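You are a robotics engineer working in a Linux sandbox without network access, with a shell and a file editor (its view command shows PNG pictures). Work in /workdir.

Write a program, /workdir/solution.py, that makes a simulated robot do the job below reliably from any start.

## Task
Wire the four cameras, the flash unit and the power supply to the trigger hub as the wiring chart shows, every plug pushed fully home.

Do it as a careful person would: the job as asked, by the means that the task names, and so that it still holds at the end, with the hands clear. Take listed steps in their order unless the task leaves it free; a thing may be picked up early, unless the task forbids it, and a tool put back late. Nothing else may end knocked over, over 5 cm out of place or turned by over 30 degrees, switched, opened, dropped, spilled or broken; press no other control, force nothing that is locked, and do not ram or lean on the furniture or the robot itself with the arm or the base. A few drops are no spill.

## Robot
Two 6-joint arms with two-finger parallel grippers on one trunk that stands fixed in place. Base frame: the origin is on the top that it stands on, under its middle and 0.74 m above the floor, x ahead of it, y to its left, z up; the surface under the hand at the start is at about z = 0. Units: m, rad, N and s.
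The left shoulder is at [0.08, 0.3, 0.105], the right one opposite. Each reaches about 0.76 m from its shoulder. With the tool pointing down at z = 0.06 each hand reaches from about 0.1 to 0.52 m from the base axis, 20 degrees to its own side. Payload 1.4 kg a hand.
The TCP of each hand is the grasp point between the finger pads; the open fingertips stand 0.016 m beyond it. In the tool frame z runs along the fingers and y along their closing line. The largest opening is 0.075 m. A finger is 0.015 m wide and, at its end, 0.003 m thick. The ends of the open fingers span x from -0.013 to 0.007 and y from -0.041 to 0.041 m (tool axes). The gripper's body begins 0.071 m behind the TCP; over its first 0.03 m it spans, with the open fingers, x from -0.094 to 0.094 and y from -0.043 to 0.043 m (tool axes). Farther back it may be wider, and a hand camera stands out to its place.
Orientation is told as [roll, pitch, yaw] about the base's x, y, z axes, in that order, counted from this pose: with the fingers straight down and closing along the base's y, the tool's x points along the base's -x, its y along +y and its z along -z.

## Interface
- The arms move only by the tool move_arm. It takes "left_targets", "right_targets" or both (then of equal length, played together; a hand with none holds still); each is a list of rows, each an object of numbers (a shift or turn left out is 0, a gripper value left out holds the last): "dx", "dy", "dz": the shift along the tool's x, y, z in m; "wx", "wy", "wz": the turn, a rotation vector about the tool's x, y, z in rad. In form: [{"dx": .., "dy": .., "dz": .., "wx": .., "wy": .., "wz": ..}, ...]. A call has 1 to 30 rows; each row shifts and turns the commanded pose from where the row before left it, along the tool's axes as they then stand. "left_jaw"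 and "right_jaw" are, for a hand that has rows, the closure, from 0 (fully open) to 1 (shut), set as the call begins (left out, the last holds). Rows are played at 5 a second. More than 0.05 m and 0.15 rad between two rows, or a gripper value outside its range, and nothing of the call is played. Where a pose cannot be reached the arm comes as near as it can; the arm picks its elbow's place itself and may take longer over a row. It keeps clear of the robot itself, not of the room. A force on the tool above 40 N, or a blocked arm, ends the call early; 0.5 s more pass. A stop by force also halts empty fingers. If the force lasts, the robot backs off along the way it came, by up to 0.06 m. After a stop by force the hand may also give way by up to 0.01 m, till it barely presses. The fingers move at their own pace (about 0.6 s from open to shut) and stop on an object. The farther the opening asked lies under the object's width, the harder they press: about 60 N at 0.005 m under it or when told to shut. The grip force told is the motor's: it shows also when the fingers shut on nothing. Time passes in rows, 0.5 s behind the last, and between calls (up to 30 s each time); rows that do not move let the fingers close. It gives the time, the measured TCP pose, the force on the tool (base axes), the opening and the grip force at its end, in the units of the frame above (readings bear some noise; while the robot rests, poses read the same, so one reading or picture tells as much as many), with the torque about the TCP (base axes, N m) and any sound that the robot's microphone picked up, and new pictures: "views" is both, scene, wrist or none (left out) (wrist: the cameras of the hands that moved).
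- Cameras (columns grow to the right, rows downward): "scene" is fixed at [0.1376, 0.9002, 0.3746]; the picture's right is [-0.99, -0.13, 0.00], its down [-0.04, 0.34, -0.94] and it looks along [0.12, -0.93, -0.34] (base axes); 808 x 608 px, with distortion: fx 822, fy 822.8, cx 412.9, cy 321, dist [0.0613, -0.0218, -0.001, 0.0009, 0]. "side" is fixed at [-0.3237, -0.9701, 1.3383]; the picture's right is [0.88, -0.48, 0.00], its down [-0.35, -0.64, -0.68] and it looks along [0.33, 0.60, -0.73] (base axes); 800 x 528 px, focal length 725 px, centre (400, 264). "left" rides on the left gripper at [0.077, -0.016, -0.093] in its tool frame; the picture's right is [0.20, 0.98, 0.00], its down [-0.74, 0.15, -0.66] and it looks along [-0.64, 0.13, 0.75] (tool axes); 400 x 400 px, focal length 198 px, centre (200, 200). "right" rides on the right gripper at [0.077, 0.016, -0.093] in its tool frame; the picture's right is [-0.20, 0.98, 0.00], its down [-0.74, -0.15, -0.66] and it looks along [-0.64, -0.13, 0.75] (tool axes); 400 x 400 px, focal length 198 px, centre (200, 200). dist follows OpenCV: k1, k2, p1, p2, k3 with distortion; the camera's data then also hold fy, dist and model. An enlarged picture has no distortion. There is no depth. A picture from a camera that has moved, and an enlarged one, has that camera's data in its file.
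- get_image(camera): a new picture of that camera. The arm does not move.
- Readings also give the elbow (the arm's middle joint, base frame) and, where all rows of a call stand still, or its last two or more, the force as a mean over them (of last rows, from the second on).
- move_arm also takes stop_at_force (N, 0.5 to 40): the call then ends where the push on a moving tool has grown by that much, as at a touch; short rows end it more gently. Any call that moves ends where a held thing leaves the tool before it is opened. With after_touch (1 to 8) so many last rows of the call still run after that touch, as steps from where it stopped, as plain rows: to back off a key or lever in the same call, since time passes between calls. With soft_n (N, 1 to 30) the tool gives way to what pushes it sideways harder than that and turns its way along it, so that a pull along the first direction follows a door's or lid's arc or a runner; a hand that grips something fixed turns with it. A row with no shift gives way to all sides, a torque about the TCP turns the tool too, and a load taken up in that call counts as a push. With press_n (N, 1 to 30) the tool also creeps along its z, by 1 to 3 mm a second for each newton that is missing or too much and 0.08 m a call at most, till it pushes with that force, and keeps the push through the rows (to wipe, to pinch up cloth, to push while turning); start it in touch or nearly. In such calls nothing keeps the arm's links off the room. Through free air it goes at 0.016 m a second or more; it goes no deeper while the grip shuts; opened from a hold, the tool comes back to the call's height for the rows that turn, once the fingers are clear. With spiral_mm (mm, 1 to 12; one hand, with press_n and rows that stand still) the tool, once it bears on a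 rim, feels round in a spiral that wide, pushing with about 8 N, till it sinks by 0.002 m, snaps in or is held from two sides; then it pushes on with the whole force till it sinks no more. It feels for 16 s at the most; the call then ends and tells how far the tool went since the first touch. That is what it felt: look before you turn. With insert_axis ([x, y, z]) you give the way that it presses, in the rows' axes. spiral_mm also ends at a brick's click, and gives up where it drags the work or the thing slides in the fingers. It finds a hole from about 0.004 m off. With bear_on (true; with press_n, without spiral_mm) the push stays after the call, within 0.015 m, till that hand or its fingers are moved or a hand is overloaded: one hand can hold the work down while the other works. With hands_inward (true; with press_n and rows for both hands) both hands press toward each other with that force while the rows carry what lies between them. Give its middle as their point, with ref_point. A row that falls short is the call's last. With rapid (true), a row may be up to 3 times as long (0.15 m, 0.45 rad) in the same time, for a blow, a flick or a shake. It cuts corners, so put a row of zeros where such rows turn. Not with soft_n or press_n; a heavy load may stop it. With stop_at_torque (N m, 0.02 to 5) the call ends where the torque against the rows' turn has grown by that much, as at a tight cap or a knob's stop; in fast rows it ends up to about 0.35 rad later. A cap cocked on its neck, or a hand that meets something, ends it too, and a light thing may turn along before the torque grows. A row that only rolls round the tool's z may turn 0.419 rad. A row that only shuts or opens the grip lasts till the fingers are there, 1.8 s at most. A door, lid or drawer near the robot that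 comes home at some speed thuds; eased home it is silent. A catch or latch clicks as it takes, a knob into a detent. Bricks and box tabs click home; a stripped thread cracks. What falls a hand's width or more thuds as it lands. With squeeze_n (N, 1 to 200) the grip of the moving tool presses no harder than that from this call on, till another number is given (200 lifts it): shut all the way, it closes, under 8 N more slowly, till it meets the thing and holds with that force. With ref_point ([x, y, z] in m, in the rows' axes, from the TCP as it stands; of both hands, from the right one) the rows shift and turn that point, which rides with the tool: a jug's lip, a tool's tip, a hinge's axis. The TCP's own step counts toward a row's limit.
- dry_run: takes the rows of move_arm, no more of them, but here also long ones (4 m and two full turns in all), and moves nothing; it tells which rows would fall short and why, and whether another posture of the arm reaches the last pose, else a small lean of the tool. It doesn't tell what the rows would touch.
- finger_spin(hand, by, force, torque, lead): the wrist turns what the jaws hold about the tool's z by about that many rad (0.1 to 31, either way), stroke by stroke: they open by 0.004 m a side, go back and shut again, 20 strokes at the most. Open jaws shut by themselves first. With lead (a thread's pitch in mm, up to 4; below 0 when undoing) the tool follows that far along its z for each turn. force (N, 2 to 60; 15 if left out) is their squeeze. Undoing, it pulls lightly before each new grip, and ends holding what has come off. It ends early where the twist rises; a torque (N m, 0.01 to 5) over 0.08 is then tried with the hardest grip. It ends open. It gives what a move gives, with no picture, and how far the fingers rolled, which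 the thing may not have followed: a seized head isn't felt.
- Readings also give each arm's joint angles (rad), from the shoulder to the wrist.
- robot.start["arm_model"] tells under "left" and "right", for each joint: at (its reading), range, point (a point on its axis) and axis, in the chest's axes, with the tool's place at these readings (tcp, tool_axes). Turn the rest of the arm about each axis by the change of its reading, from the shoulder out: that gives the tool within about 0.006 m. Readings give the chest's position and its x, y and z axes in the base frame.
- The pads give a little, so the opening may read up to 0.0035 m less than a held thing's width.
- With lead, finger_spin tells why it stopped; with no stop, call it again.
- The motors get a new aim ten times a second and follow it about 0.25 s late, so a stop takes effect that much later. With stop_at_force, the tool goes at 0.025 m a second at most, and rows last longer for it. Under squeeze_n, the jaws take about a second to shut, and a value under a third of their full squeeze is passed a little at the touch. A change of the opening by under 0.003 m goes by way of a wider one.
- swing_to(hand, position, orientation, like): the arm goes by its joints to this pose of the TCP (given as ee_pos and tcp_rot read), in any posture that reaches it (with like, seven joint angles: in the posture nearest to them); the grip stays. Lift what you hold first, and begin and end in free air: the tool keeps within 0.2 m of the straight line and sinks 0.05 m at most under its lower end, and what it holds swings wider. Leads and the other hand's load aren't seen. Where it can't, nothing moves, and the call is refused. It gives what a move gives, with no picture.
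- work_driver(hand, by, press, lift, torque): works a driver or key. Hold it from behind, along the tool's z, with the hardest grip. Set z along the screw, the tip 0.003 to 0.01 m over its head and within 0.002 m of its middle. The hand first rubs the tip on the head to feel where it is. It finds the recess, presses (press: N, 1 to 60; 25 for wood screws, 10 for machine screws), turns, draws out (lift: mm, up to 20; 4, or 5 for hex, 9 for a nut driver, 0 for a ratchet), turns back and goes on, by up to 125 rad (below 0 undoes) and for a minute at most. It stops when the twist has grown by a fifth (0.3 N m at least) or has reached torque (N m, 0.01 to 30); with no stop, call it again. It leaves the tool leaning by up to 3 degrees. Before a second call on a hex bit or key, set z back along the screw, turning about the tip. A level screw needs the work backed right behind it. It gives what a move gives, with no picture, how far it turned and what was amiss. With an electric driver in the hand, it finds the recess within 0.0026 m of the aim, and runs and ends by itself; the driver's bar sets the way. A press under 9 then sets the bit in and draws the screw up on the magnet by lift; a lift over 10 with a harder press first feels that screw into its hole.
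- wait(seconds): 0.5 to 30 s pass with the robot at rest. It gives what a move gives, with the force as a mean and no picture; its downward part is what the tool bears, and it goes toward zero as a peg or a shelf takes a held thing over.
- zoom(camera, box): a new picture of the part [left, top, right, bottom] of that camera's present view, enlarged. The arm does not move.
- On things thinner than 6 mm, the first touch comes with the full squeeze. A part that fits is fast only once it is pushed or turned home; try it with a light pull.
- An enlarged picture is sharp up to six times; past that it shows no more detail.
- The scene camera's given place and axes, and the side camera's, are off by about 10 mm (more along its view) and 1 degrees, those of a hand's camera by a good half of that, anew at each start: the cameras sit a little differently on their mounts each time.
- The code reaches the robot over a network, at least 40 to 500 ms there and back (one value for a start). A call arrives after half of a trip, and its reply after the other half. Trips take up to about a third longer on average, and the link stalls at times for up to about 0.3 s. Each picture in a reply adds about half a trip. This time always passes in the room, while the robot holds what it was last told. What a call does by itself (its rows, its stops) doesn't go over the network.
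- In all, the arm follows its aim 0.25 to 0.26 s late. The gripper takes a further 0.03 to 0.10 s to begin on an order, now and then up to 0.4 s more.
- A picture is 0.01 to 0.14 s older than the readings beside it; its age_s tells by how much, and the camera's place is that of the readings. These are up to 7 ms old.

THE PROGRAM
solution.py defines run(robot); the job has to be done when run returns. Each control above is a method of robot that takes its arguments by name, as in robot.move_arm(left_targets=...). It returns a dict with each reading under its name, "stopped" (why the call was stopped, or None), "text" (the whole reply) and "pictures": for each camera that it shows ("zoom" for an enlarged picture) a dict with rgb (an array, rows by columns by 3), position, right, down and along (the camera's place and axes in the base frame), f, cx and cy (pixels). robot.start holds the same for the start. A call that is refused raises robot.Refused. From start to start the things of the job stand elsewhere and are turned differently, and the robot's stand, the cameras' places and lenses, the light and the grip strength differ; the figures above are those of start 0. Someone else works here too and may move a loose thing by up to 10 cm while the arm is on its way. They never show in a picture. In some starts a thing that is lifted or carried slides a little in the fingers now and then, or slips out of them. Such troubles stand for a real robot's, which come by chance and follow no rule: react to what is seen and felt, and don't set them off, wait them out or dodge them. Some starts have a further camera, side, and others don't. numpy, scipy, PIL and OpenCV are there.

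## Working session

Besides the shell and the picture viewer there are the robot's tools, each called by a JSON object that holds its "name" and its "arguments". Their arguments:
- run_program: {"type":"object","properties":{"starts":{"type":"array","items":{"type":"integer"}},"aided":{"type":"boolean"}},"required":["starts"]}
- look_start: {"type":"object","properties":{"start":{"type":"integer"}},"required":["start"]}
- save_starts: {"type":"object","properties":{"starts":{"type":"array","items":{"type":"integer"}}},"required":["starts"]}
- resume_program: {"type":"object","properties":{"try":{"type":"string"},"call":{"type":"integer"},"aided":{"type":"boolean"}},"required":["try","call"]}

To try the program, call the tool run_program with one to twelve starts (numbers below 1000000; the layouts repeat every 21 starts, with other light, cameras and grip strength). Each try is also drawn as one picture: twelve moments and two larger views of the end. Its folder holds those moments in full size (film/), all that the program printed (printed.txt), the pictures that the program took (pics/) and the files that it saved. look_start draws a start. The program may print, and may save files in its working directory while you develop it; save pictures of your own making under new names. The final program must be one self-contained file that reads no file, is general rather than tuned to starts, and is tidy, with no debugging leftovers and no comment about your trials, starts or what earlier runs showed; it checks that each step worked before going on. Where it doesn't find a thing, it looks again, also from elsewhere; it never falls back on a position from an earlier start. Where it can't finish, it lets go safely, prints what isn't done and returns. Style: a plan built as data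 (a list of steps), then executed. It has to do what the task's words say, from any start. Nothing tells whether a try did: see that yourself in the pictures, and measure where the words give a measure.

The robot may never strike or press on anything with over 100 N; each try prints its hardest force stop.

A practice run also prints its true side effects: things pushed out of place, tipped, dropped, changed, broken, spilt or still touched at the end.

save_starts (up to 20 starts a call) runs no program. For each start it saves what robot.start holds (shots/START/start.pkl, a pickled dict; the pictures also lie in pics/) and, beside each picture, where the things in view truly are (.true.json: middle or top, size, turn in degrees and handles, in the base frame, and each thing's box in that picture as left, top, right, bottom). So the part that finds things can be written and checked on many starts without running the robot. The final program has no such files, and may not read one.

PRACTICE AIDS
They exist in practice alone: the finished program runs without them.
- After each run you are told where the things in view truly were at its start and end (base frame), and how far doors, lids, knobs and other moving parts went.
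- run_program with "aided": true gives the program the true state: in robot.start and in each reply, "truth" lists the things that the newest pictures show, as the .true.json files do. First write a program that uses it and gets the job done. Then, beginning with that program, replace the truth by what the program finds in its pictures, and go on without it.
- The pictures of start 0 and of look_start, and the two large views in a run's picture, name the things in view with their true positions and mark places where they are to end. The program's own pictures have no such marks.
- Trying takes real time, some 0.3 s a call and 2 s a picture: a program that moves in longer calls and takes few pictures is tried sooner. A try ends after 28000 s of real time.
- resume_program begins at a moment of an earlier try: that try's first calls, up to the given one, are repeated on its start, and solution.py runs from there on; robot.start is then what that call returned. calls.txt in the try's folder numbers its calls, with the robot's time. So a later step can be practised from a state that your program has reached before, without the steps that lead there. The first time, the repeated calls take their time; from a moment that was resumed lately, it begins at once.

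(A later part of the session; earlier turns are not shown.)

```bash
cd /workdir && sed -n 1,420p solution.py
```

```text
"""Wire the cameras, the flash unit and the power supply to the trigger hub.

The hands' cameras are first calibrated against what they see. From then on all poses are given
in the row's frame: x into the devices' front faces, y to the left from the hub's middle, z up
from the table.
"""
import contextlib
import itertools
from dataclasses import dataclass

import cv2
import numpy as np
from numpy.lib.stride_tricks import sliding_window_view
from scipy import ndimage
from scipy.optimize import linear_sum_assignment
from scipy.spatial.transform import Rotation

MM = 0.001
AHEAD, LEFT, UP = np.eye(3)
FINGERS_DOWN = np.diag([-1.0, 1.0, -1.0])


class Trouble(Exception):
    """A step did not go as planned."""


# ---------------------------------------------------------------- geometry

def turn(vector):
    return cv2.Rodrigues(np.asarray(vector, float).reshape(3, 1))[0]


def turn_vector(matrix):
    return Rotation.from_matrix(matrix[:3, :3]).as_rotvec()


def frame(position=(0, 0, 0), rotation=np.eye(3)):
    pose = np.eye(4)
    pose[:3, :3], pose[:3, 3] = rotation, position
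    return pose


def nudge(step):
    """The frame of a shift and a rotation vector, given as six numbers."""
    return frame(step[:3], turn(step[3:]))


def inverse(pose):
    return frame(-pose[:3, :3].T @ pose[:3, 3], pose[:3, :3].T)


def apply(pose, points):
    return np.asarray(points) @ pose[:3, :3].T + pose[:3, 3]


def shifted(pose, shift):
    return frame(pose[:3, 3] + shift, pose[:3, :3])


def difference(goal, pose):
    """Shift and rotation vector that take pose to goal."""
    return np.r_[goal[:3, 3] - pose[:3, 3], turn_vector(goal[:3, :3] @ pose[:3, :3].T)]


def tool_pose(position, roll_pitch_yaw):
    return frame(position, Rotation.from_euler("xyz", roll_pitch_yaw).as_matrix() @ FINGERS_DOWN)


def picture_pose(picture):
    axes = np.array([picture["right"], picture["down"], picture["along"]]).T
    return frame(picture["position"], Rotation.from_matrix(axes).as_matrix())


def unit(vectors):
    return vectors / np.maximum(np.linalg.norm(vectors, axis=-1, keepdims=True), 1e-12)


def wrap(angle):
    return (angle + np.pi) % (2 * np.pi) - np.pi


def heading(pose):
    return np.arctan2(pose[1, 0], pose[0, 0])


def level(pose):
    return frame(pose[:3, 3], turn(heading(pose) * UP))


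def grid(origin, down, across):
    """Points origin + d + a, with a row for each d in down and a column for each a in across."""
    return origin + np.asarray(down)[:, None] + np.asarray(across)[None]


def peak(values):
    return np.unravel_index(np.argmax(values), values.shape)


# ---------------------------------------------------------------- an arm's model

SAG = np.array([0.0, 3.3, 0.9, 6.7, 10.9, 7.6]) * 1e-3  # rad a link yields for each N m
HAND_WEIGHT, HAND_CENTRE = 10.0, np.array([0.01, 0.0, -0.12])


class Chain:
    """An arm's joints, and what calibration has found out about them and the hand's camera."""

    def __init__(self, start, name):
        model = start["arm_model"][name]
        chest = frame(start["chest position"], np.array(start["chest axes"]).T)
        self.moving = [i for i, (low, high) in enumerate(model["range"]) if high > low]
        self.home = np.array(model["at"])[self.moving]
        self.limits = np.array(model["range"])[self.moving]
        self.points = apply(chest, np.array(model["point"])[self.moving])
        self.axes = unit(np.array(model["axis"])[self.moving] @ chest[:3, :3].T)
        self.twists = np.zeros((6, 4, 4))
        self.twists[:, :3, :3] = np.cross(np.eye(3), self.axes[:, None])
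        self.twists[:, :3, 3] = np.cross(self.points, self.axes)
        tool_axes = Rotation.from_matrix(np.array(model["tool_axes"]).T).as_matrix()
        self.tool = chest @ frame(model["tcp"], tool_axes)
        self.lens = (inverse(tool_pose(start[name + "_ee_pos"], start[name + "_tcp_rot"]))
                     @ picture_pose(start["pictures"][name]))
        self.world = np.eye(4)
        self.errors = np.zeros(15)  # joint offsets, the camera's shift and turn, the arm's shift

    @property
    def mount(self):
        """The camera's frame in the tool's."""
        return self.lens @ nudge(self.errors[6:12])

    @property
    def base(self):
        return self.world @ frame(self.errors[12:])

    def forward(self, angles):
        """The tool's pose as the robot would read it, and its Jacobian; also for many postures."""
        turned = (angles - self.home)[..., None, None]
        steps = (np.eye(4) + np.sin(turned) * self.twists
                 + (1 - np.cos(turned)) * (self.twists @ self.twists))
        for joint in range(1, 6):
            steps[..., joint, :, :] = steps[..., joint - 1, :, :] @ steps[..., joint, :, :]
        pose = steps[..., 5, :, :] @ self.tool
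        axes = (steps[..., :3, :3] @ self.axes[..., None])[..., 0]
        points = (steps[..., :3, :3] @ self.points[..., None])[..., 0] + steps[..., :3, 3]
        columns = np.concatenate([np.cross(axes, pose[..., None, :3, 3] - points), axes], axis=-1)
        return pose, np.swapaxes(columns, -1, -2)

    def solve(self, goal, angles):
        """Joint angles for a pose as it would be read, starting from the given ones."""
        for _ in range(30):
            pose, jacobian = self.forward(angles)
            error = difference(goal, pose)
            if np.abs(error).max() < 1e-6:
                break
            step = np.linalg.solve(jacobian.T @ jacobian + 1e-6 * np.eye(6), jacobian.T @ error)
            angles = angles + step * min(1.0, 0.3 / np.abs(step).max())
        return angles

    def margin(self, angles):
        """How far the nearest joint is from an end of its range."""
        return min((angles - self.limits[:, 0]).min(), (self.limits[:, 1] - angles).min())

    def torques(self, angles, force, point):
        """The joint torques of a force that acts at a point of the tool."""
        pose, jacobian = self.forward(angles)
        moment = np.cross(pose[..., :3, :3] @ point, force)
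        wrench = np.concatenate(np.broadcast_arrays(force, moment), axis=-1)
        return np.sum(jacobian * wrench[..., None], axis=-2)

    def bend(self, angles):
        """By how much the links stand off the joints' readings."""
        return self.errors[:6] + SAG * self.torques(angles, -HAND_WEIGHT * UP, HAND_CENTRE)

    def true_pose(self, angles):
        return self.base @ self.forward(angles + self.bend(angles))[0]

    def true_angles(self, goal, angles):
        """The joint readings, near the given ones, at which the tool truly stands at goal."""
        links = self.solve(inverse(self.base) @ goal, angles + self.errors[:6])
        return links - self.bend(links - self.bend(links))


class View:
    """A picture of a hand's camera, with the arm's state when it was taken."""

    def __init__(self, picture, chain, angles):
        self.rgb = np.ascontiguousarray(picture["rgb"])
        self.focal = picture["f"]
        self.centre = np.array([picture["cx"], picture["cy"]]) - 0.5
        self.chain, self.angles = chain, angles
        self.free = np.ones(self.rgb.shape[:2], np.float32)  # 0 where the gripper is in the way
        self.locate()

    def locate(self):
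        self.tool = self.chain.true_pose(self.angles)
        self.pose = self.tool @ self.chain.mount
        self.eye = self.pose[:3, 3]

    def pixels(self, local):
        """Where points given in the camera's axes show."""
        return local[..., :2] / np.maximum(local[..., 2:], 1e-3) * self.focal + self.centre

    def project(self, points):
        return self.pixels(apply(inverse(self.pose), points))

    def directions(self, pixels):
        """Unit rays through pixels, in the camera's axes."""
        flat = (np.asarray(pixels, float) - self.centre) / self.focal
        return unit(np.concatenate([flat, np.ones_like(flat[..., :1])], axis=-1))

    def unwarp(self, points):
        """The colours at a grid of points in space, and where they can be seen."""
        pixels = self.project(points).astype(np.float32)
        return (cv2.remap(self.rgb, pixels, None, cv2.INTER_LINEAR).astype(np.float32),
                cv2.remap(self.free, pixels, None, cv2.INTER_LINEAR) > 0.99)


# ---------------------------------------------------------------- moving a hand

ROW_KEYS = ("dx", "dy", "dz", "wx", "wy", "wz")
FULL_OPENING = 0.075
JOINT_STIFFNESS = np.array([80.0, 80.0, 80.0, 10.0, 10.0, 10.0])  # N m / rad
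SHIVERS = np.array(list(itertools.product((1, -1), repeat=6))) * (0.013, 0.027, 0.025, 0.025, 0.023, 0.014)
FADING = np.linspace(1, 0.25, 12)
FOLDED = np.array([0, 0, 0.025, 0, 0, 0])  # brings the hand nearer to its shoulder
SNAG = 6.5 * MM  # more than a free arm misses its aim by


class Hand:
    """One arm, commanded in true poses."""

    def __init__(self, robot, name):
        self.robot, self.name = robot, name
        self.side = 1 if name == "left" else -1
        self.chain = Chain(robot.start, name)
        self.read(robot.start)
        self.aim = self.angles
        self.last_high = self.angles  # the last posture well above the table
        self.snapped = False

    def read(self, reply):
        reading = tool_pose(reply[self.name + "_ee_pos"], reply[self.name + "_tcp_rot"])
        rough = np.array(reply[self.name + "_joint angles"])[self.chain.moving]
        self.angles = self.chain.solve(reading, rough)
        self.force = np.array(reply[self.name + "_wrist_force"])
        self.opening = reply[self.name + "_grip_width"]

    @property
    def pose(self):
        return self.chain.true_pose(self.angles)

    def angles_at(self, goal):
        return self.chain.true_angles(goal, self.angles)

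    def route(self, goals, step=0.035, angles=None):
        """Joint angles along straight lines through the goals, or None if they are out of reach."""
        angles = self.aim if angles is None else angles
        here, way = self.chain.true_pose(angles), []
        least = min(0.03, self.chain.margin(angles) - 0.005)
        for goal in goals:
            change = difference(goal, here)
            count = int(max(np.linalg.norm(change[:3]) / step, np.linalg.norm(change[3:]) / 0.12)) + 1
            for part in np.arange(1, count + 1) / count:
                pose = frame(here[:3, 3] + part * change[:3], turn(part * change[3:]) @ here[:3, :3])
                angles = self.chain.true_angles(pose, angles)
                missed = np.abs(difference(pose, self.chain.true_pose(angles))).max() > 3e-4
                if missed or self.chain.margin(angles) < least:
                    return None
                way.append(angles)
            here = goal
        return way

    def rows(self, way):
        poses = self.chain.forward(np.array([self.aim, *way]))[0]
        steps = [inverse(a) @ b for a, b in zip(poses, poses[1:])]
        return [dict(zip(ROW_KEYS, map(float, [*step[:3, 3], *turn_vector(step)]))) for step in steps]

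    def can_reach(self, goals):
        """Whether the hand can go through the goals with a little room left to the robot's body."""
        way = self.route(goals, step=0.06)
        if way is None:
            return False
        way = np.array(way[::-(len(way) // 30 + 1)][::-1]) + FOLDED
        reply = self.robot.dry_run(**{self.name + "_targets": self.rows(way)})
        return "fall short" not in reply["text"]

    def play(self, way, opening=None):
        """Send joint angles as rows."""
        options = {} if opening is None else {self.name + "_jaw": 1 - opening / FULL_OPENING}
        for first in range(0, len(way), 30):
            part = way[first:first + 30]
            try:
                reply = self.robot.move_arm(**{self.name + "_targets": self.rows(part)}, **options)
            except self.robot.Refused as refusal:
                raise Trouble(f"the {self.name} arm refused a move: {refusal}") from refusal
            self.read(reply)
            self.snapped |= "snap" in reply["text"]
            self.aim = part[-1]
            if reply["stopped"] or "out of reach" in reply["text"]:
                self.aim = self.angles
                raise Trouble(f"the {self.name} arm stopped: {reply['stopped'] or 'out of reach'}")
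            high = np.array(part)[self.chain.forward(np.array(part))[0][:, 2, 3] > 0.095]
            self.last_high = high[-1] if len(high) else self.last_high

    def plan(self, goals, step=0.035):
        way = self.route(goals, step)
        if way is None:
            raise Trouble(f"a pose is out of the {self.name} arm's reach")
        return way

    def move(self, *goals, step=0.035, opening=None):
        self.play(self.plan(goals, step), opening)

    def shiver(self, way, point=np.zeros(3), fading=FADING):
        """The way with a shiver of the joints, which frees them from friction and fades at its end.

        The joints swing so that a given point of the tool stays nearly still.
        """
        moves = SHIVERS @ self.chain.torques(way[-1], np.eye(3), point).T
        swing = SHIVERS[np.linalg.norm(moves, axis=1).argmin()]
        centres = list(way[:-1]) + [way[-1]] * len(fading)
        sizes = np.r_[np.full(len(way) - 1, fading[0]), fading]
        return [centre + swing * size * (-1) ** i for i, (centre, size) in enumerate(zip(centres, sizes))] + way[-1:]

    def glide(self, *goals, step=0.035, opening=None):
        """Move through the goals, and end at the last one without friction holding the arm back."""
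        way = self.plan(goals, step)
        self.play(way + self.shiver(way[-1:]), opening)

    def settle(self, *goals, step=0.035, opening=None, laden=False):
        """Glide through free air, and make up in later moves for what the arm misses its aim by.

        A laden arm that misses it by much is held back by the lead.
        """
        for _ in range(3):
            self.glide(*goals, step=step, opening=opening)
            off = np.linalg.norm(self.chain.true_pose(self.aim)[:3, 3] - self.pose[:3, 3])
            if laden and off > SNAG:
                raise Trouble("the lead is caught")
            self.aim = self.aim + np.clip(off / 0.003, 0.35, 0.9) * (self.angles - self.aim)
            if off < SNAG:
                break
            goals = goals[-1:]

    def ramp(self, aim, hold=2):
        count = int(np.abs(aim - self.aim).max() / 0.05) + 1
        self.play(list(np.linspace(self.aim, aim, count + 1)[1:]) + [aim] * hold)

    def grip(self, opening):
        self.play([self.aim] * 7, opening)

    def lean(self, force, point):
        """The change of aim with which the soft joints put a force on a point of the tool."""
        force = self.chain.base[:3, :3].T @ force
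        return self.chain.torques(self.angles + self.chain.errors[:6], force, point) / JOINT_STIFFNESS

    def view(self, box=None):
        """A picture of the hand's camera, or an enlarged part of it."""
        if box is None:
            picture = self.robot.get_image(camera=self.name)["pictures"][self.name]
        else:
            picture = self.robot.zoom(camera=self.name, box=[int(v) for v in box])["pictures"]["zoom"]
        return View(picture, self.chain, self.angles)

    def close_up(self, point, half):
        """An enlarged picture of a point's surroundings."""
        lens = self.robot.start["pictures"][self.name]
        local = apply(inverse(self.pose @ self.chain.mount), point)
        middle = np.round(local[:2] / local[2] * lens["f"] + (lens["cx"], lens["cy"]))
        middle = np.clip(middle, half, len(lens["rgb"]) - half)
        return self.view([*(middle - half), *(middle + half)])


# ---------------------------------------------------------------- calibration

FINGERTIP = np.array([6.5, 2.5, 16.0]) * MM  # midway between the fingers' near corners, in tool axes
# Sections of a finger: z, its near and far x, and its inner and outer y from the opening's edge.
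FINGER = np.array([[16.0, 6.5, -5.4, 0.0, 2.8], [-10.8, 6.3, -30.0, 0.75, 7.6],
                   [-48.0, 6.0, -50.0, 3.0, 23.3], [-71.0, 20.0, -94.0, 3.0, 26.0]]) * MM
ERROR_SPREAD = np.array([0.025, 0.015, 0.015, 0.05, 0.04, 0.06] + [0.006] * 3 + [0.01] * 3 + [0.003] * 3)


def gripper_silhouette(views):
    """What stays dark in all these equally framed views, which is the gripper."""
    brightest = np.max([view.rgb.max(axis=2) for view in views], axis=0)
    level, _ = cv2.threshold(brightest, 0, 255, cv2.THRESH_OTSU)
    labels, _ = ndimage.label(brightest < level)
    return ndimage.binary_fill_holes(np.isin(labels, labels[-1][labels[-1] > 0]))


def mask_gripper(view, model):
    """Mark the gripper in a view, after a full view of the same camera in which it is marked."""
    scale = model.focal / view.focal
    warp = np.c_[scale * np.eye(2), model.centre - scale * view.centre]
    view.free = cv2.warpAffine(model.free, warp, view.free.shape, borderMode=cv2.BORDER_REPLICATE,
                               flags=cv2.INTER_LINEAR | cv2.WARP_INVERSE_MAP)
    return view


def finger_sections(opening):
    """The corners of each finger's sections, in tool axes."""
    return np.array([[[(x, FINGERTIP[1] + side * (opening / 2 + y), z) for x in (near, far)
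                       for y in (inner, outer)] for z, near, far, inner, outer in FINGER]
                     for side in (-1, 1)])


def mask_fingers(view, opening):
    """Mark the fingers in a view, from their shape."""
    covered = np.zeros(view.free.shape, np.uint8)
    for finger in view.pixels(apply(inverse(view.chain.mount), finger_sections(opening))):
        for part in (finger[:2], finger[1:3]):
            cv2.fillConvexPoly(covered, cv2.convexHull(part.reshape(-1, 2).round().astype(np.int32)), 1)
    view.free = view.free * ~ndimage.binary_dilation(covered, iterations=2)
    return view


def fingertip_rays(views):
    """Rays to the two fingertips, in the camera's axes, the one at the tool's -y first."""
    dark = gripper_silhouette(views)
    middle = int(views[0].pixels(inverse(views[0].chain.mount)[:3, 3])[0])
```

{"name": "run_program", "arguments": {"starts": [6000,6001,6002,6003,6004,6005,6006,6007,6008,6009,6010,6011]}}

```text
start 6000: the program ran to its end; ended at 1548 s after 761 calls; force stops 0; side effects: none; picture: runs/053_start6000/film.png
truly, at the start (base frame, m): power lead middle [0.204, 0.357, 0.003]; power plug middle [0.313, 0.376, 0.006], turned -98.0 degrees; power plug middle [0.303, 0.308, 0.006], turned -98.0 degrees; sync lead middle [0.284, -0.363, 0.003]; sync plug middle [0.354, -0.276, 0.006], turned -57.0 degrees; sync plug middle [0.392, -0.333, 0.006], turned -57.0 degrees; data lead middle [0.183, 0.223, 0.003]; data plug middle [0.285, 0.26, 0.006], turned -88.0 degrees; data plug middle [0.288, 0.192, 0.006], turned -88.0 degrees; data lead middle [0.303, 0.127, 0.003]; data plug middle [0.384, 0.2, 0.006], turned -66.0 degrees; data plug middle [0.412, 0.138, 0.006], turned -66.0 degrees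; data lead middle [0.264, -0.091, 0.004]; data plug middle [0.333, -0.006, 0.006], turned -58.0 degrees; data plug middle [0.369, -0.064, 0.006], turned -57.0 degrees; data lead middle [0.213, -0.113, 0.003]
truly, at the end (base frame, m): power lead middle [0.329, 0.24, 0.029]; power plug middle [0.421, 0.34, 0.05], turned -90.0 degrees; power plug middle [0.421, 0.14, 0.05], turned -90.0 degrees; sync lead middle [0.328, -0.159, 0.03]; sync plug middle [0.423, -0.06, 0.05], turned -90.0 degrees; sync plug middle [0.423, -0.26, 0.049], turned -90.0 degrees; data lead middle [0.325, 0.184, 0.027]; data plug middle [0.421, 0.268, 0.05], turned -90.0 degrees; data plug middle [0.421, 0.1, 0.05], turned -90.0 degrees; data lead middle [0.324, 0.133, 0.025]; data plug middle [0.421, 0.205, 0.05], turned -90.0 degrees; data plug middle [0.421, 0.06, 0.05], turned -90.0 degrees; data lead middle [0.321, -0.073, 0.025]; data plug middle [0.421, -0.02, 0.05], turned -90.0 degrees; data plug middle [0.421, -0.125, 0.05], turned -90.0 degrees; data lead middle [0.331, -0.083, 0.029]
plug in one end of the lead of the blue camera: the plug sits too deep in the fingers
All six leads are plugged in.

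start 6001: the program ran to its end; ended at 1455 s after 859 calls; force stops 0; side effects: none; picture: runs/053_start6001/film.png
truly, at the start (base frame, m): power lead middle [0.35, 0.463, 0.003]; power plug middle [0.454, 0.429, 0.006], turned -126.0 degrees; power plug middle [0.414, 0.374, 0.006], turned -126.0 degrees; sync lead middle [0.279, -0.287, 0.003]; sync plug middle [0.389, -0.269, 0.006], turned -99.0 degrees; sync plug middle [0.379, -0.336, 0.006], turned -99.0 degrees; data lead middle [0.284, 0.26, 0.003]; data plug middle [0.393, 0.269, 0.006], turned -103.0 degrees; data plug middle [0.377, 0.203, 0.006], turned -103.0 degrees; data lead middle [0.278, 0.129, 0.003]; data plug middle [0.388, 0.135, 0.006], turned -105.0 degrees; data plug middle [0.37, 0.069, 0.006], turned -105.0 degrees; data lead middle [0.234, 0.003, 0.003]; data plug middle [0.34, 0.03, 0.006], turned -94.0 degrees; data plug middle [0.335, -0.038, 0.006], turned -94.0 degrees; data lead middle [0.294, -0.12, 0.003]
truly, at the end (base frame, m): power lead middle [0.329, 0.24, 0.029]; power plug middle [0.421, 0.34, 0.049], turned -90.0 degrees; power plug middle [0.421, 0.14, 0.05], turned -90.0 degrees; sync lead middle [0.328, -0.159, 0.031]; sync plug middle [0.423, -0.06, 0.05], turned -90.0 degrees; sync plug middle [0.423, -0.26, 0.049], turned -91.0 degrees; data lead middle [0.326, 0.184, 0.025]; data plug middle [0.421, 0.268, 0.05], turned -90.0 degrees; data plug middle [0.421, 0.1, 0.05], turned -90.0 degrees; data lead middle [0.323, 0.133, 0.026]; data plug middle [0.421, 0.205, 0.05], turned -90.0 degrees; data plug middle [0.421, 0.06, 0.05], turned -90.0 degrees; data lead middle [0.33, -0.084, 0.03]; data plug middle [0.421, 0.02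, 0.05], turned -90.0 degrees; data plug middle [0.421, -0.188, 0.05], turned -91.0 degrees; data lead middle [0.321, -0.073, 0.026]
All six leads are plugged in.

start 6002: the program ran to its end; ended at 1274 s after 703 calls; force stops 0; side effects: none; picture: runs/053_start6002/film.png
truly, at the start (base frame, m): power lead middle [0.224, 0.394, 0.003]; power plug middle [0.333, 0.39, 0.006], turned -110.0 degrees; power plug middle [0.31, 0.326, 0.006], turned -110.0 degrees; sync lead middle [0.227, -0.32, 0.003]; sync plug middle [0.317, -0.254, 0.006], turned -71.0 degrees; sync plug middle [0.339, -0.318, 0.006], turned -71.0 degrees; data lead middle [0.249, 0.259, 0.003]; data plug middle [0.359, 0.256, 0.006], turned -110.0 degrees; data plug middle [0.336, 0.192, 0.006], turned -110.0 degrees; data lead middle [0.275, 0.094, 0.003]; data plug middle [0.379, 0.13, 0.006], turned -89.0 degrees; data plug middle [0.38, 0.062, 0.006], turned -89.0 degrees; data lead middle [0.22, 0.019, 0.004]; data plug middle [0.331, 0.021, 0.006], turned -104.0 degrees; data plug middle [0.31, -0.042, 0.006], turned -109.0 degrees; data lead middle [0.23, -0.099, 0.003]
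truly, at the end (base frame, m): power lead middle [0.329, 0.24, 0.03]; power plug middle [0.421, 0.34, 0.05], turned -90.0 degrees; power plug middle [0.421, 0.14, 0.05], turned -90.0 degrees; sync lead middle [0.328, -0.159, 0.03]; sync plug middle [0.423, -0.06, 0.05], turned -90.0 degrees; sync plug middle [0.423, -0.26, 0.049], turned -91.0 degrees; data lead middle [0.326, 0.184, 0.025]; data plug middle [0.421, 0.268, 0.05], turned -90.0 degrees; data plug middle [0.421, 0.1, 0.05], turned -90.0 degrees; data lead middle [0.324, 0.133, 0.026]; data plug middle [0.421, 0.205, 0.05], turned -90.0 degrees; data plug middle [0.421, 0.06, 0.05], turned -90.0 degrees; data lead middle [0.33, -0.084, 0.029]; data plug middle [0.421, 0.02, 0.05], turned -90.0 degrees; data plug middle [0.421, -0.188, 0.05], turned -90.0 degrees; data lead middle [0.322, -0.071, 0.026]
All six leads are plugged in.

start 6003: the program ran to its end; ended at 1270 s after 765 calls; force stops 0; side effects: none; picture: runs/053_start6003/film.png
truly, at the start (base frame, m): power lead middle [0.208, 0.405, 0.003]; power plug middle [0.316, 0.384, 0.006], turned -119.0 degrees; power plug middle [0.283, 0.325, 0.006], turned -119.0 degrees; sync lead middle [0.327, -0.35, 0.003]; sync plug middle [0.403, -0.268, 0.006], turned -61.0 degrees; sync plug middle [0.437, -0.327, 0.006], turned -61.0 degrees; data lead middle [0.199, 0.272, 0.003]; data plug middle [0.305, 0.244, 0.006], turned -123.0 degrees; data plug middle [0.268, 0.187, 0.006], turned -123.0 degrees; data lead middle [0.289, 0.157, 0.003]; data plug middle [0.396, 0.196, 0.006], turned -125.0 degrees; data plug middle [0.357, 0.14, 0.006], turned -125.0 degrees; data lead middle [0.265, -0.076, 0.004];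 data plug middle [0.332, 0.011, 0.006], turned -54.0 degrees; data plug middle [0.37, -0.045, 0.006], turned -55.0 degrees; data lead middle [0.273, -0.155, 0.004]
truly, at the end (base frame, m): power lead middle [0.329, 0.24, 0.03]; power plug middle [0.421, 0.34, 0.05], turned -90.0 degrees; power plug middle [0.421, 0.14, 0.05], turned -90.0 degrees; sync lead middle [0.328, -0.159, 0.031]; sync plug middle [0.423, -0.06, 0.05], turned -90.0 degrees; sync plug middle [0.423, -0.26, 0.049], turned -91.0 degrees; data lead middle [0.339, 0.153, 0.033]; data plug middle [0.421, 0.268, 0.05], turned -90.0 degrees; data plug middle [0.421, 0.1, 0.05], turned -90.0 degrees; data lead middle [0.333, 0.109, 0.027]; data plug middle [0.421, 0.205, 0.05], turned -90.0 degrees; data plug middle [0.421, 0.06, 0.05], turned -90.0 degrees; data lead middle [0.33, -0.084, 0.031]; data plug middle [0.421, 0.02, 0.05], turned -90.0 degrees; data plug middle [0.421, -0.188, 0.05], turned -90.0 degrees; data lead middle [0.322, -0.072, 0.024]
All six leads are plugged in.

start 6004: the program ran to its end; ended at 1463 s after 721 calls; force stops 0; side effects: none; picture: runs/053_start6004/film.png
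truly, at the start (base frame, m): power lead middle [0.273, 0.349, 0.003]; power plug middle [0.38, 0.376, 0.006], turned -94.0 degrees; power plug middle [0.375, 0.308, 0.006], turned -94.0 degrees; sync lead middle [0.183, -0.255, 0.003]; sync plug middle [0.295, -0.244, 0.006], turned -102.0 degrees; sync plug middle [0.28, -0.311, 0.006], turned -102.0 degrees; data lead middle [0.194, 0.249, 0.004]; data plug middle [0.303, 0.253, 0.006], turned -106.0 degrees; data plug middle [0.286, 0.188, 0.006], turned -107.0 degrees; data lead middle [0.267, 0.179, 0.003]; data plug middle [0.376, 0.191, 0.006], turned -102.0 degrees; data plug middle [0.361, 0.124, 0.006], turned -102.0 degrees; data lead middle [0.283, 0.02, 0.003]; data plug middle [0.386, 0.057, 0.006], turned -89.0 degrees; data plug middle [0.388, -0.011, 0.006], turned -89.0 degrees; data lead middle [0.179, -0.119, 0.003]
truly, at the end (base frame, m): power lead middle [0.328, 0.24, 0.03]; power plug middle [0.421, 0.34, 0.049], turned -90.0 degrees; power plug middle [0.421, 0.14, 0.05], turned -90.0 degrees; sync lead middle [0.328, -0.159, 0.031]; sync plug middle [0.423, -0.06, 0.05], turned -90.0 degrees; sync plug middle [0.423, -0.26, 0.05], turned -90.0 degrees; data lead middle [0.326, 0.173, 0.028]; data plug middle [0.421, 0.268, 0.05], turned -90.0 degrees; data plug middle [0.421, 0.1, 0.05], turned -90.0 degrees; data lead middle [0.326, 0.149, 0.027]; data plug middle [0.421, 0.205, 0.05], turned -90.0 degrees; data plug middle [0.421, 0.06, 0.05], turned -90.0 degrees; data lead middle [0.321, -0.073, 0.025]; data plug middle [0.421, -0.02, 0.05], turned -90.0 degrees; data plug middle [0.421, -0.125, 0.05], turned -90.0 degrees; data lead middle [0.33, -0.083, 0.029]
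All six leads are plugged in.

start 6005: the program ran to its end; ended at 1233 s after 728 calls; force stops 0; side effects: none; picture: runs/053_start6005/film.png
truly, at the start (base frame, m): power lead middle [0.229, 0.239, 0.003]; power plug middle [0.338, 0.258, 0.006], turned -98.0 degrees; power plug middle [0.328, 0.191, 0.006], turned -98.0 degrees; sync lead middle [0.291, -0.424, 0.003]; sync plug middle [0.39, -0.372, 0.006], turned -80.0 degrees; sync plug middle [0.402, -0.439, 0.006], turned -80.0 degrees; data lead middle [0.17, 0.096, 0.003]; data plug middle [0.277, 0.074, 0.006], turned -120.0 degrees; data plug middle [0.243, 0.015, 0.006], turned -120.0 degrees; data lead middle [0.278, 0.042, 0.003]; data plug middle [0.38, 0.097, 0.006], turned -118.0 degrees; data plug middle [0.348, 0.037, 0.006], turned -119.0 degrees; data lead middle [0.28, -0.068, 0.003]; data plug middle [0.385, -0.034, 0.006], turned -90.0 degrees; data plug middle [0.384, -0.102, 0.006], turned -90.0 degrees; data lead middle [0.239, -0.205, 0.003]
truly, at the end (base frame, m): power lead middle [0.329, 0.14, 0.03]; power plug middle [0.421, 0.24, 0.05], turned -90.0 degrees; power plug middle [0.421, 0.04, 0.05], turned -90.0 degrees; sync lead middle [0.328, -0.259, 0.03]; sync plug middle [0.423, -0.16, 0.05], turned -90.0 degrees; sync plug middle [0.423, -0.36, 0.049], turned -91.0 degrees; data lead middle [0.344, 0.049, 0.034]; data plug middle [0.421, 0.168, 0.05], turned -89.0 degrees; data plug middle [0.421, 0.0, 0.05], turned -90.0 degrees; data lead middle [0.336, 0.004, 0.027]; data plug middle [0.421, 0.105, 0.05], turned -90.0 degrees; data plug middle [0.421, -0.04, 0.05], turned -90.0 degrees; data lead middle [0.321, -0.172, 0.025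]; data plug middle [0.421, -0.12, 0.05], turned -90.0 degrees; data plug middle [0.421, -0.225, 0.05], turned -90.0 degrees; data lead middle [0.331, -0.184, 0.029]
plug in the other end of the lead of the red camera: a cable lies across the plug
All six leads are plugged in.

start 6006: the program ran to its end; ended at 1241 s after 710 calls; force stops 0; side effects: none; picture: runs/053_start6006/film.png
truly, at the start (base frame, m): power lead middle [0.245, 0.35, 0.003]; power plug middle [0.329, 0.421, 0.006], turned -68.0 degrees; power plug middle [0.355, 0.358, 0.006], turned -68.0 degrees; sync lead middle [0.253, -0.32, 0.003]; sync plug middle [0.356, -0.275, 0.006], turned -84.0 degrees; sync plug middle [0.362, -0.343, 0.006], turned -84.0 degrees; data lead middle [0.176, 0.259, 0.003]; data plug middle [0.284, 0.237, 0.006], turned -120.0 degrees; data plug middle [0.25, 0.178, 0.006], turned -120.0 degrees; data lead middle [0.216, 0.138, 0.003]; data plug middle [0.327, 0.121, 0.006], turned -122.0 degrees; data plug middle [0.291, 0.063, 0.006], turned -122.0 degrees; data lead middle [0.279, 0.052, 0.003]; data plug middle [0.387, 0.037, 0.006], turned -116.0 degrees; data plug middle [0.358, -0.024, 0.006], turned -116.0 degrees; data lead middle [0.256, -0.184, 0.003]
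truly, at the end (base frame, m): power lead middle [0.329, 0.24, 0.028]; power plug middle [0.421, 0.34, 0.049], turned -90.0 degrees; power plug middle [0.421, 0.14, 0.049], turned -90.0 degrees; sync lead middle [0.328, -0.159, 0.03]; sync plug middle [0.423, -0.06, 0.05], turned -90.0 degrees; sync plug middle [0.423, -0.26, 0.049], turned -91.0 degrees; data lead middle [0.325, 0.184, 0.027]; data plug middle [0.421, 0.268, 0.05], turned -90.0 degrees; data plug middle [0.421, 0.1, 0.05], turned -90.0 degrees; data lead middle [0.324, 0.126, 0.026]; data plug middle [0.421, 0.205, 0.05], turned -90.0 degrees; data plug middle [0.421, 0.06, 0.05], turned -90.0 degrees; data lead middle [0.321, -0.072, 0.025]; data plug middle [0.421, -0.02, 0.049], turned -90.0 degrees; data plug middle [0.421, -0.125, 0.05], turned -90.0 degrees; data lead middle [0.33, -0.084, 0.029]
All six leads are plugged in.

start 6007: the program ran to its end; ended at 1370 s after 845 calls; force stops 0; side effects: none; picture: runs/053_start6007/film.png
truly, at the start (base frame, m): power lead middle [0.277, 0.259, 0.004]; power plug middle [0.384, 0.283, 0.006], turned -95.0 degrees; power plug middle [0.377, 0.216, 0.006], turned -95.0 degrees; sync lead middle [0.196, -0.233, 0.003]; sync plug middle [0.307, -0.251, 0.006], turned -117.0 degrees; sync plug middle [0.276, -0.312, 0.006], turned -117.0 degrees; data lead middle [0.211, 0.23, 0.003]; data plug middle [0.319, 0.252, 0.006], turned -97.0 degrees; data plug middle [0.311, 0.185, 0.006], turned -97.0 degrees; data lead middle [0.285, 0.14, 0.003]; data plug middle [0.399, 0.138, 0.006], turned -116.0 degrees; data plug middle [0.369, 0.077, 0.006], turned -116.0 degrees; data lead middle [0.224, -0.013, 0.005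]; data plug middle [0.334, 0.017, 0.006], turned -94.0 degrees; data plug middle [0.322, -0.049, 0.006], turned -91.0 degrees; data lead middle [0.198, -0.104, 0.004]
truly, at the end (base frame, m): power lead middle [0.329, 0.24, 0.031]; power plug middle [0.421, 0.34, 0.05], turned -90.0 degrees; power plug middle [0.421, 0.14, 0.051], turned -90.0 degrees; sync lead middle [0.328, -0.159, 0.031]; sync plug middle [0.423, -0.06, 0.05], turned -90.0 degrees; sync plug middle [0.424, -0.26, 0.05], turned -90.0 degrees; data lead middle [0.325, 0.184, 0.028]; data plug middle [0.421, 0.268, 0.05], turned -90.0 degrees; data plug middle [0.421, 0.1, 0.05], turned -90.0 degrees; data lead middle [0.324, 0.124, 0.025]; data plug middle [0.421, 0.205, 0.05], turned -90.0 degrees; data plug middle [0.421, 0.06, 0.05], turned -90.0 degrees; data lead middle [0.321, -0.074, 0.025]; data plug middle [0.421, -0.02, 0.049], turned -90.0 degrees; data plug middle [0.421, -0.125, 0.05], turned -90.0 degrees; data lead middle [0.33, -0.084, 0.028]
plug in the other end of the lead of the blue camera: the plug lies otherwise than it seemed
All six leads are plugged in.

start 6008: the program ran to its end; ended at 1150 s after 667 calls; force stops 0; side effects: none; picture: runs/053_start6008/film.png
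truly, at the start (base frame, m): power lead middle [0.273, 0.405, 0.003]; power plug middle [0.382, 0.396, 0.006], turned -113.0 degrees; power plug middle [0.355, 0.334, 0.006], turned -113.0 degrees; sync lead middle [0.305, -0.397, 0.003]; sync plug middle [0.366, -0.304, 0.006], turned -51.0 degrees; sync plug middle [0.409, -0.357, 0.006], turned -51.0 degrees; data lead middle [0.231, 0.227, 0.003]; data plug middle [0.328, 0.278, 0.006], turned -80.0 degrees; data plug middle [0.34, 0.211, 0.006], turned -80.0 degrees; data lead middle [0.266, 0.056, 0.003]; data plug middle [0.347, 0.131, 0.006], turned -65.0 degrees; data plug middle [0.375, 0.069, 0.006], turned -65.0 degrees; data lead middle [0.241, -0.06, 0.003]; data plug middle [0.331, 0.001, 0.006], turned -74.0 degrees; data plug middle [0.35, -0.064, 0.006], turned -74.0 degrees; data lead middle [0.213, -0.195, 0.003]
truly, at the end (base frame, m): power lead middle [0.329, 0.24, 0.029]; power plug middle [0.421, 0.34, 0.049], turned -90.0 degrees; power plug middle [0.421, 0.14, 0.05], turned -90.0 degrees; sync lead middle [0.328, -0.159, 0.03]; sync plug middle [0.423, -0.06, 0.05], turned -90.0 degrees; sync plug middle [0.423, -0.26, 0.049], turned -90.0 degrees; data lead middle [0.325, 0.184, 0.027]; data plug middle [0.421, 0.268, 0.05], turned -90.0 degrees; data plug middle [0.421, 0.1, 0.05], turned -90.0 degrees; data lead middle [0.324, 0.132, 0.025]; data plug middle [0.421, 0.205, 0.05], turned -90.0 degrees; data plug middle [0.421, 0.06, 0.05], turned -90.0 degrees; data lead middle [0.33, -0.084, 0.03]; data plug middle [0.421, 0.02, 0.05], turned -90.0 degrees; data plug middle [0.421, -0.188, 0.05], turned -90.0 degrees; data lead middle [0.321, -0.073, 0.025]
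All six leads are plugged in.

start 6009: the program ran to its end; ended at 1227 s after 707 calls; force stops 0; side effects: none; picture: runs/053_start6009/film.png
truly, at the start (base frame, m): power lead middle [0.342, 0.419, 0.003]; power plug middle [0.446, 0.455, 0.006], turned -89.0 degrees; power plug middle [0.447, 0.387, 0.006], turned -89.0 degrees; sync lead middle [0.233, -0.321, 0.003]; sync plug middle [0.329, -0.263, 0.006], turned -76.0 degrees; sync plug middle [0.345, -0.329, 0.006], turned -76.0 degrees; data lead middle [0.277, 0.152, 0.004]; data plug middle [0.34, 0.241, 0.006], turned -54.0 degrees; data plug middle [0.38, 0.186, 0.006], turned -53.0 degrees; data lead middle [0.256, 0.117, 0.004]; data plug middle [0.364, 0.115, 0.006], turned -109.0 degrees; data plug middle [0.345, 0.054, 0.006], turned -109.0 degrees; data lead middle [0.307, 0.038, 0.003]; data plug middle [0.411, 0.072, 0.006], turned -90.0 degrees; data plug middle [0.411, 0.004, 0.006], turned -90.0 degrees; data lead middle [0.261, -0.165, 0.003]
truly, at the end (base frame, m): power lead middle [0.329, 0.24, 0.028]; power plug middle [0.421, 0.34, 0.049], turned -89.0 degrees; power plug middle [0.421, 0.14, 0.05], turned -90.0 degrees; sync lead middle [0.328, -0.159, 0.03]; sync plug middle [0.423, -0.06, 0.05], turned -90.0 degrees; sync plug middle [0.423, -0.26, 0.049], turned -90.0 degrees; data lead middle [0.325, 0.184, 0.027]; data plug middle [0.421, 0.268, 0.05], turned -90.0 degrees; data plug middle [0.421, 0.1, 0.05], turned -90.0 degrees; data lead middle [0.324, 0.133, 0.024]; data plug middle [0.421, 0.205, 0.049], turned -90.0 degrees; data plug middle [0.421, 0.06, 0.05], turned -90.0 degrees; data lead middle [0.321, -0.072, 0.025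]; data plug middle [0.421, -0.02, 0.05], turned -90.0 degrees; data plug middle [0.421, -0.125, 0.049], turned -90.0 degrees; data lead middle [0.331, -0.084, 0.029]
All six leads are plugged in.

start 6010: the program ran to its end; ended at 1912 s after 1064 calls; force stops 0; side effects: none; picture: runs/053_start6010/film.png
truly, at the start (base frame, m): power lead middle [0.228, 0.423, 0.003]; power plug middle [0.334, 0.394, 0.006], turned -124.0 degrees; power plug middle [0.296, 0.337, 0.006], turned -122.0 degrees; sync lead middle [0.261, -0.239, 0.003]; sync plug middle [0.36, -0.187, 0.006], turned -80.0 degrees; sync plug middle [0.371, -0.254, 0.006], turned -80.0 degrees; data lead middle [0.287, 0.327, 0.003]; data plug middle [0.395, 0.342, 0.006], turned -101.0 degrees; data plug middle [0.383, 0.275, 0.006], turned -100.0 degrees; data lead middle [0.23, 0.153, 0.004]; data plug middle [0.31, 0.23, 0.006], turned -64.0 degrees; data plug middle [0.338, 0.167, 0.006], turned -63.0 degrees; data lead middle [0.266, 0.09, 0.004]; data plug middle [0.373, 0.118, 0.006], turned -94.0 degrees; data plug middle [0.368, 0.051, 0.006], turned -94.0 degrees; data lead middle [0.207, -0.057, 0.003]
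truly, at the end (base frame, m): power lead middle [0.329, 0.34, 0.029]; power plug middle [0.421, 0.44, 0.05], turned -90.0 degrees; power plug middle [0.421, 0.24, 0.05], turned -90.0 degrees; sync lead middle [0.328, -0.059, 0.03]; sync plug middle [0.423, 0.04, 0.05], turned -90.0 degrees; sync plug middle [0.423, -0.16, 0.049], turned -91.0 degrees; data lead middle [0.326, 0.286, 0.024]; data plug middle [0.421, 0.368, 0.05], turned -90.0 degrees; data plug middle [0.421, 0.2, 0.05], turned -90.0 degrees; data lead middle [0.335, 0.2, 0.03]; data plug middle [0.421, 0.305, 0.05], turned -90.0 degrees; data plug middle [0.421, 0.16, 0.05], turned -89.0 degrees; data lead middle [0.329, 0.058, 0.029]; data plug middle [0.421, 0.08, 0.05], turned -91.0 degrees; data plug middle [0.421, -0.025, 0.05], turned -90.0 degrees; data lead middle [0.33, 0.016, 0.031]
plug in one end of the lead of the power supply: the lead is caught
plug in the other end of the lead of the power supply: something is in the fingers' way
All six leads are plugged in.

start 6011: the program ran to its end; ended at 1563 s after 796 calls; force stops 0; side effects: none; picture: runs/053_start6011/film.png
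truly, at the start (base frame, m): power lead middle [0.205, 0.285, 0.004]; power plug middle [0.309, 0.32, 0.006], turned -91.0 degrees; power plug middle [0.31, 0.251, 0.006], turned -90.0 degrees; sync lead middle [0.249, -0.243, 0.003]; sync plug middle [0.361, -0.246, 0.006], turned -109.0 degrees; sync plug middle [0.338, -0.31, 0.006], turned -109.0 degrees; data lead middle [0.294, 0.229, 0.003]; data plug middle [0.403, 0.24, 0.006], turned -102.0 degrees; data plug middle [0.389, 0.174, 0.006], turned -102.0 degrees; data lead middle [0.238, 0.144, 0.03]; data plug middle [0.352, 0.147, 0.009], turned -20.0 degrees; data plug middle [0.291, 0.058, 0.012], turned -52.0 degrees; data lead middle [0.248, 0.029, 0.003]; data plug middle [0.353, -0.004, 0.006], turned -124.0 degrees; data plug middle [0.313, -0.058, 0.006], turned -126.0 degrees; data lead middle [0.303, -0.155, 0.003]
truly, at the end (base frame, m): power lead middle [0.329, 0.24, 0.031]; power plug middle [0.421, 0.34, 0.05], turned -90.0 degrees; power plug middle [0.421, 0.14, 0.05], turned -90.0 degrees; sync lead middle [0.328, -0.159, 0.031]; sync plug middle [0.423, -0.06, 0.05], turned -90.0 degrees; sync plug middle [0.423, -0.26, 0.05], turned -90.0 degrees; data lead middle [0.325, 0.184, 0.027]; data plug middle [0.421, 0.268, 0.05], turned -90.0 degrees; data plug middle [0.421, 0.1, 0.05], turned -90.0 degrees; data lead middle [0.324, 0.134, 0.025]; data plug middle [0.421, 0.205, 0.05], turned -90.0 degrees; data plug middle [0.421, 0.06, 0.049], turned -90.0 degrees; data lead middle [0.33, -0.083, 0.03]; data plug middle [0.421, 0.02, 0.05], turned -90.0 degrees; data plug middle [0.421, -0.188, 0.05], turned -90.0 degrees; data lead middle [0.321, -0.073, 0.026]
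All six leads are plugged in.
```

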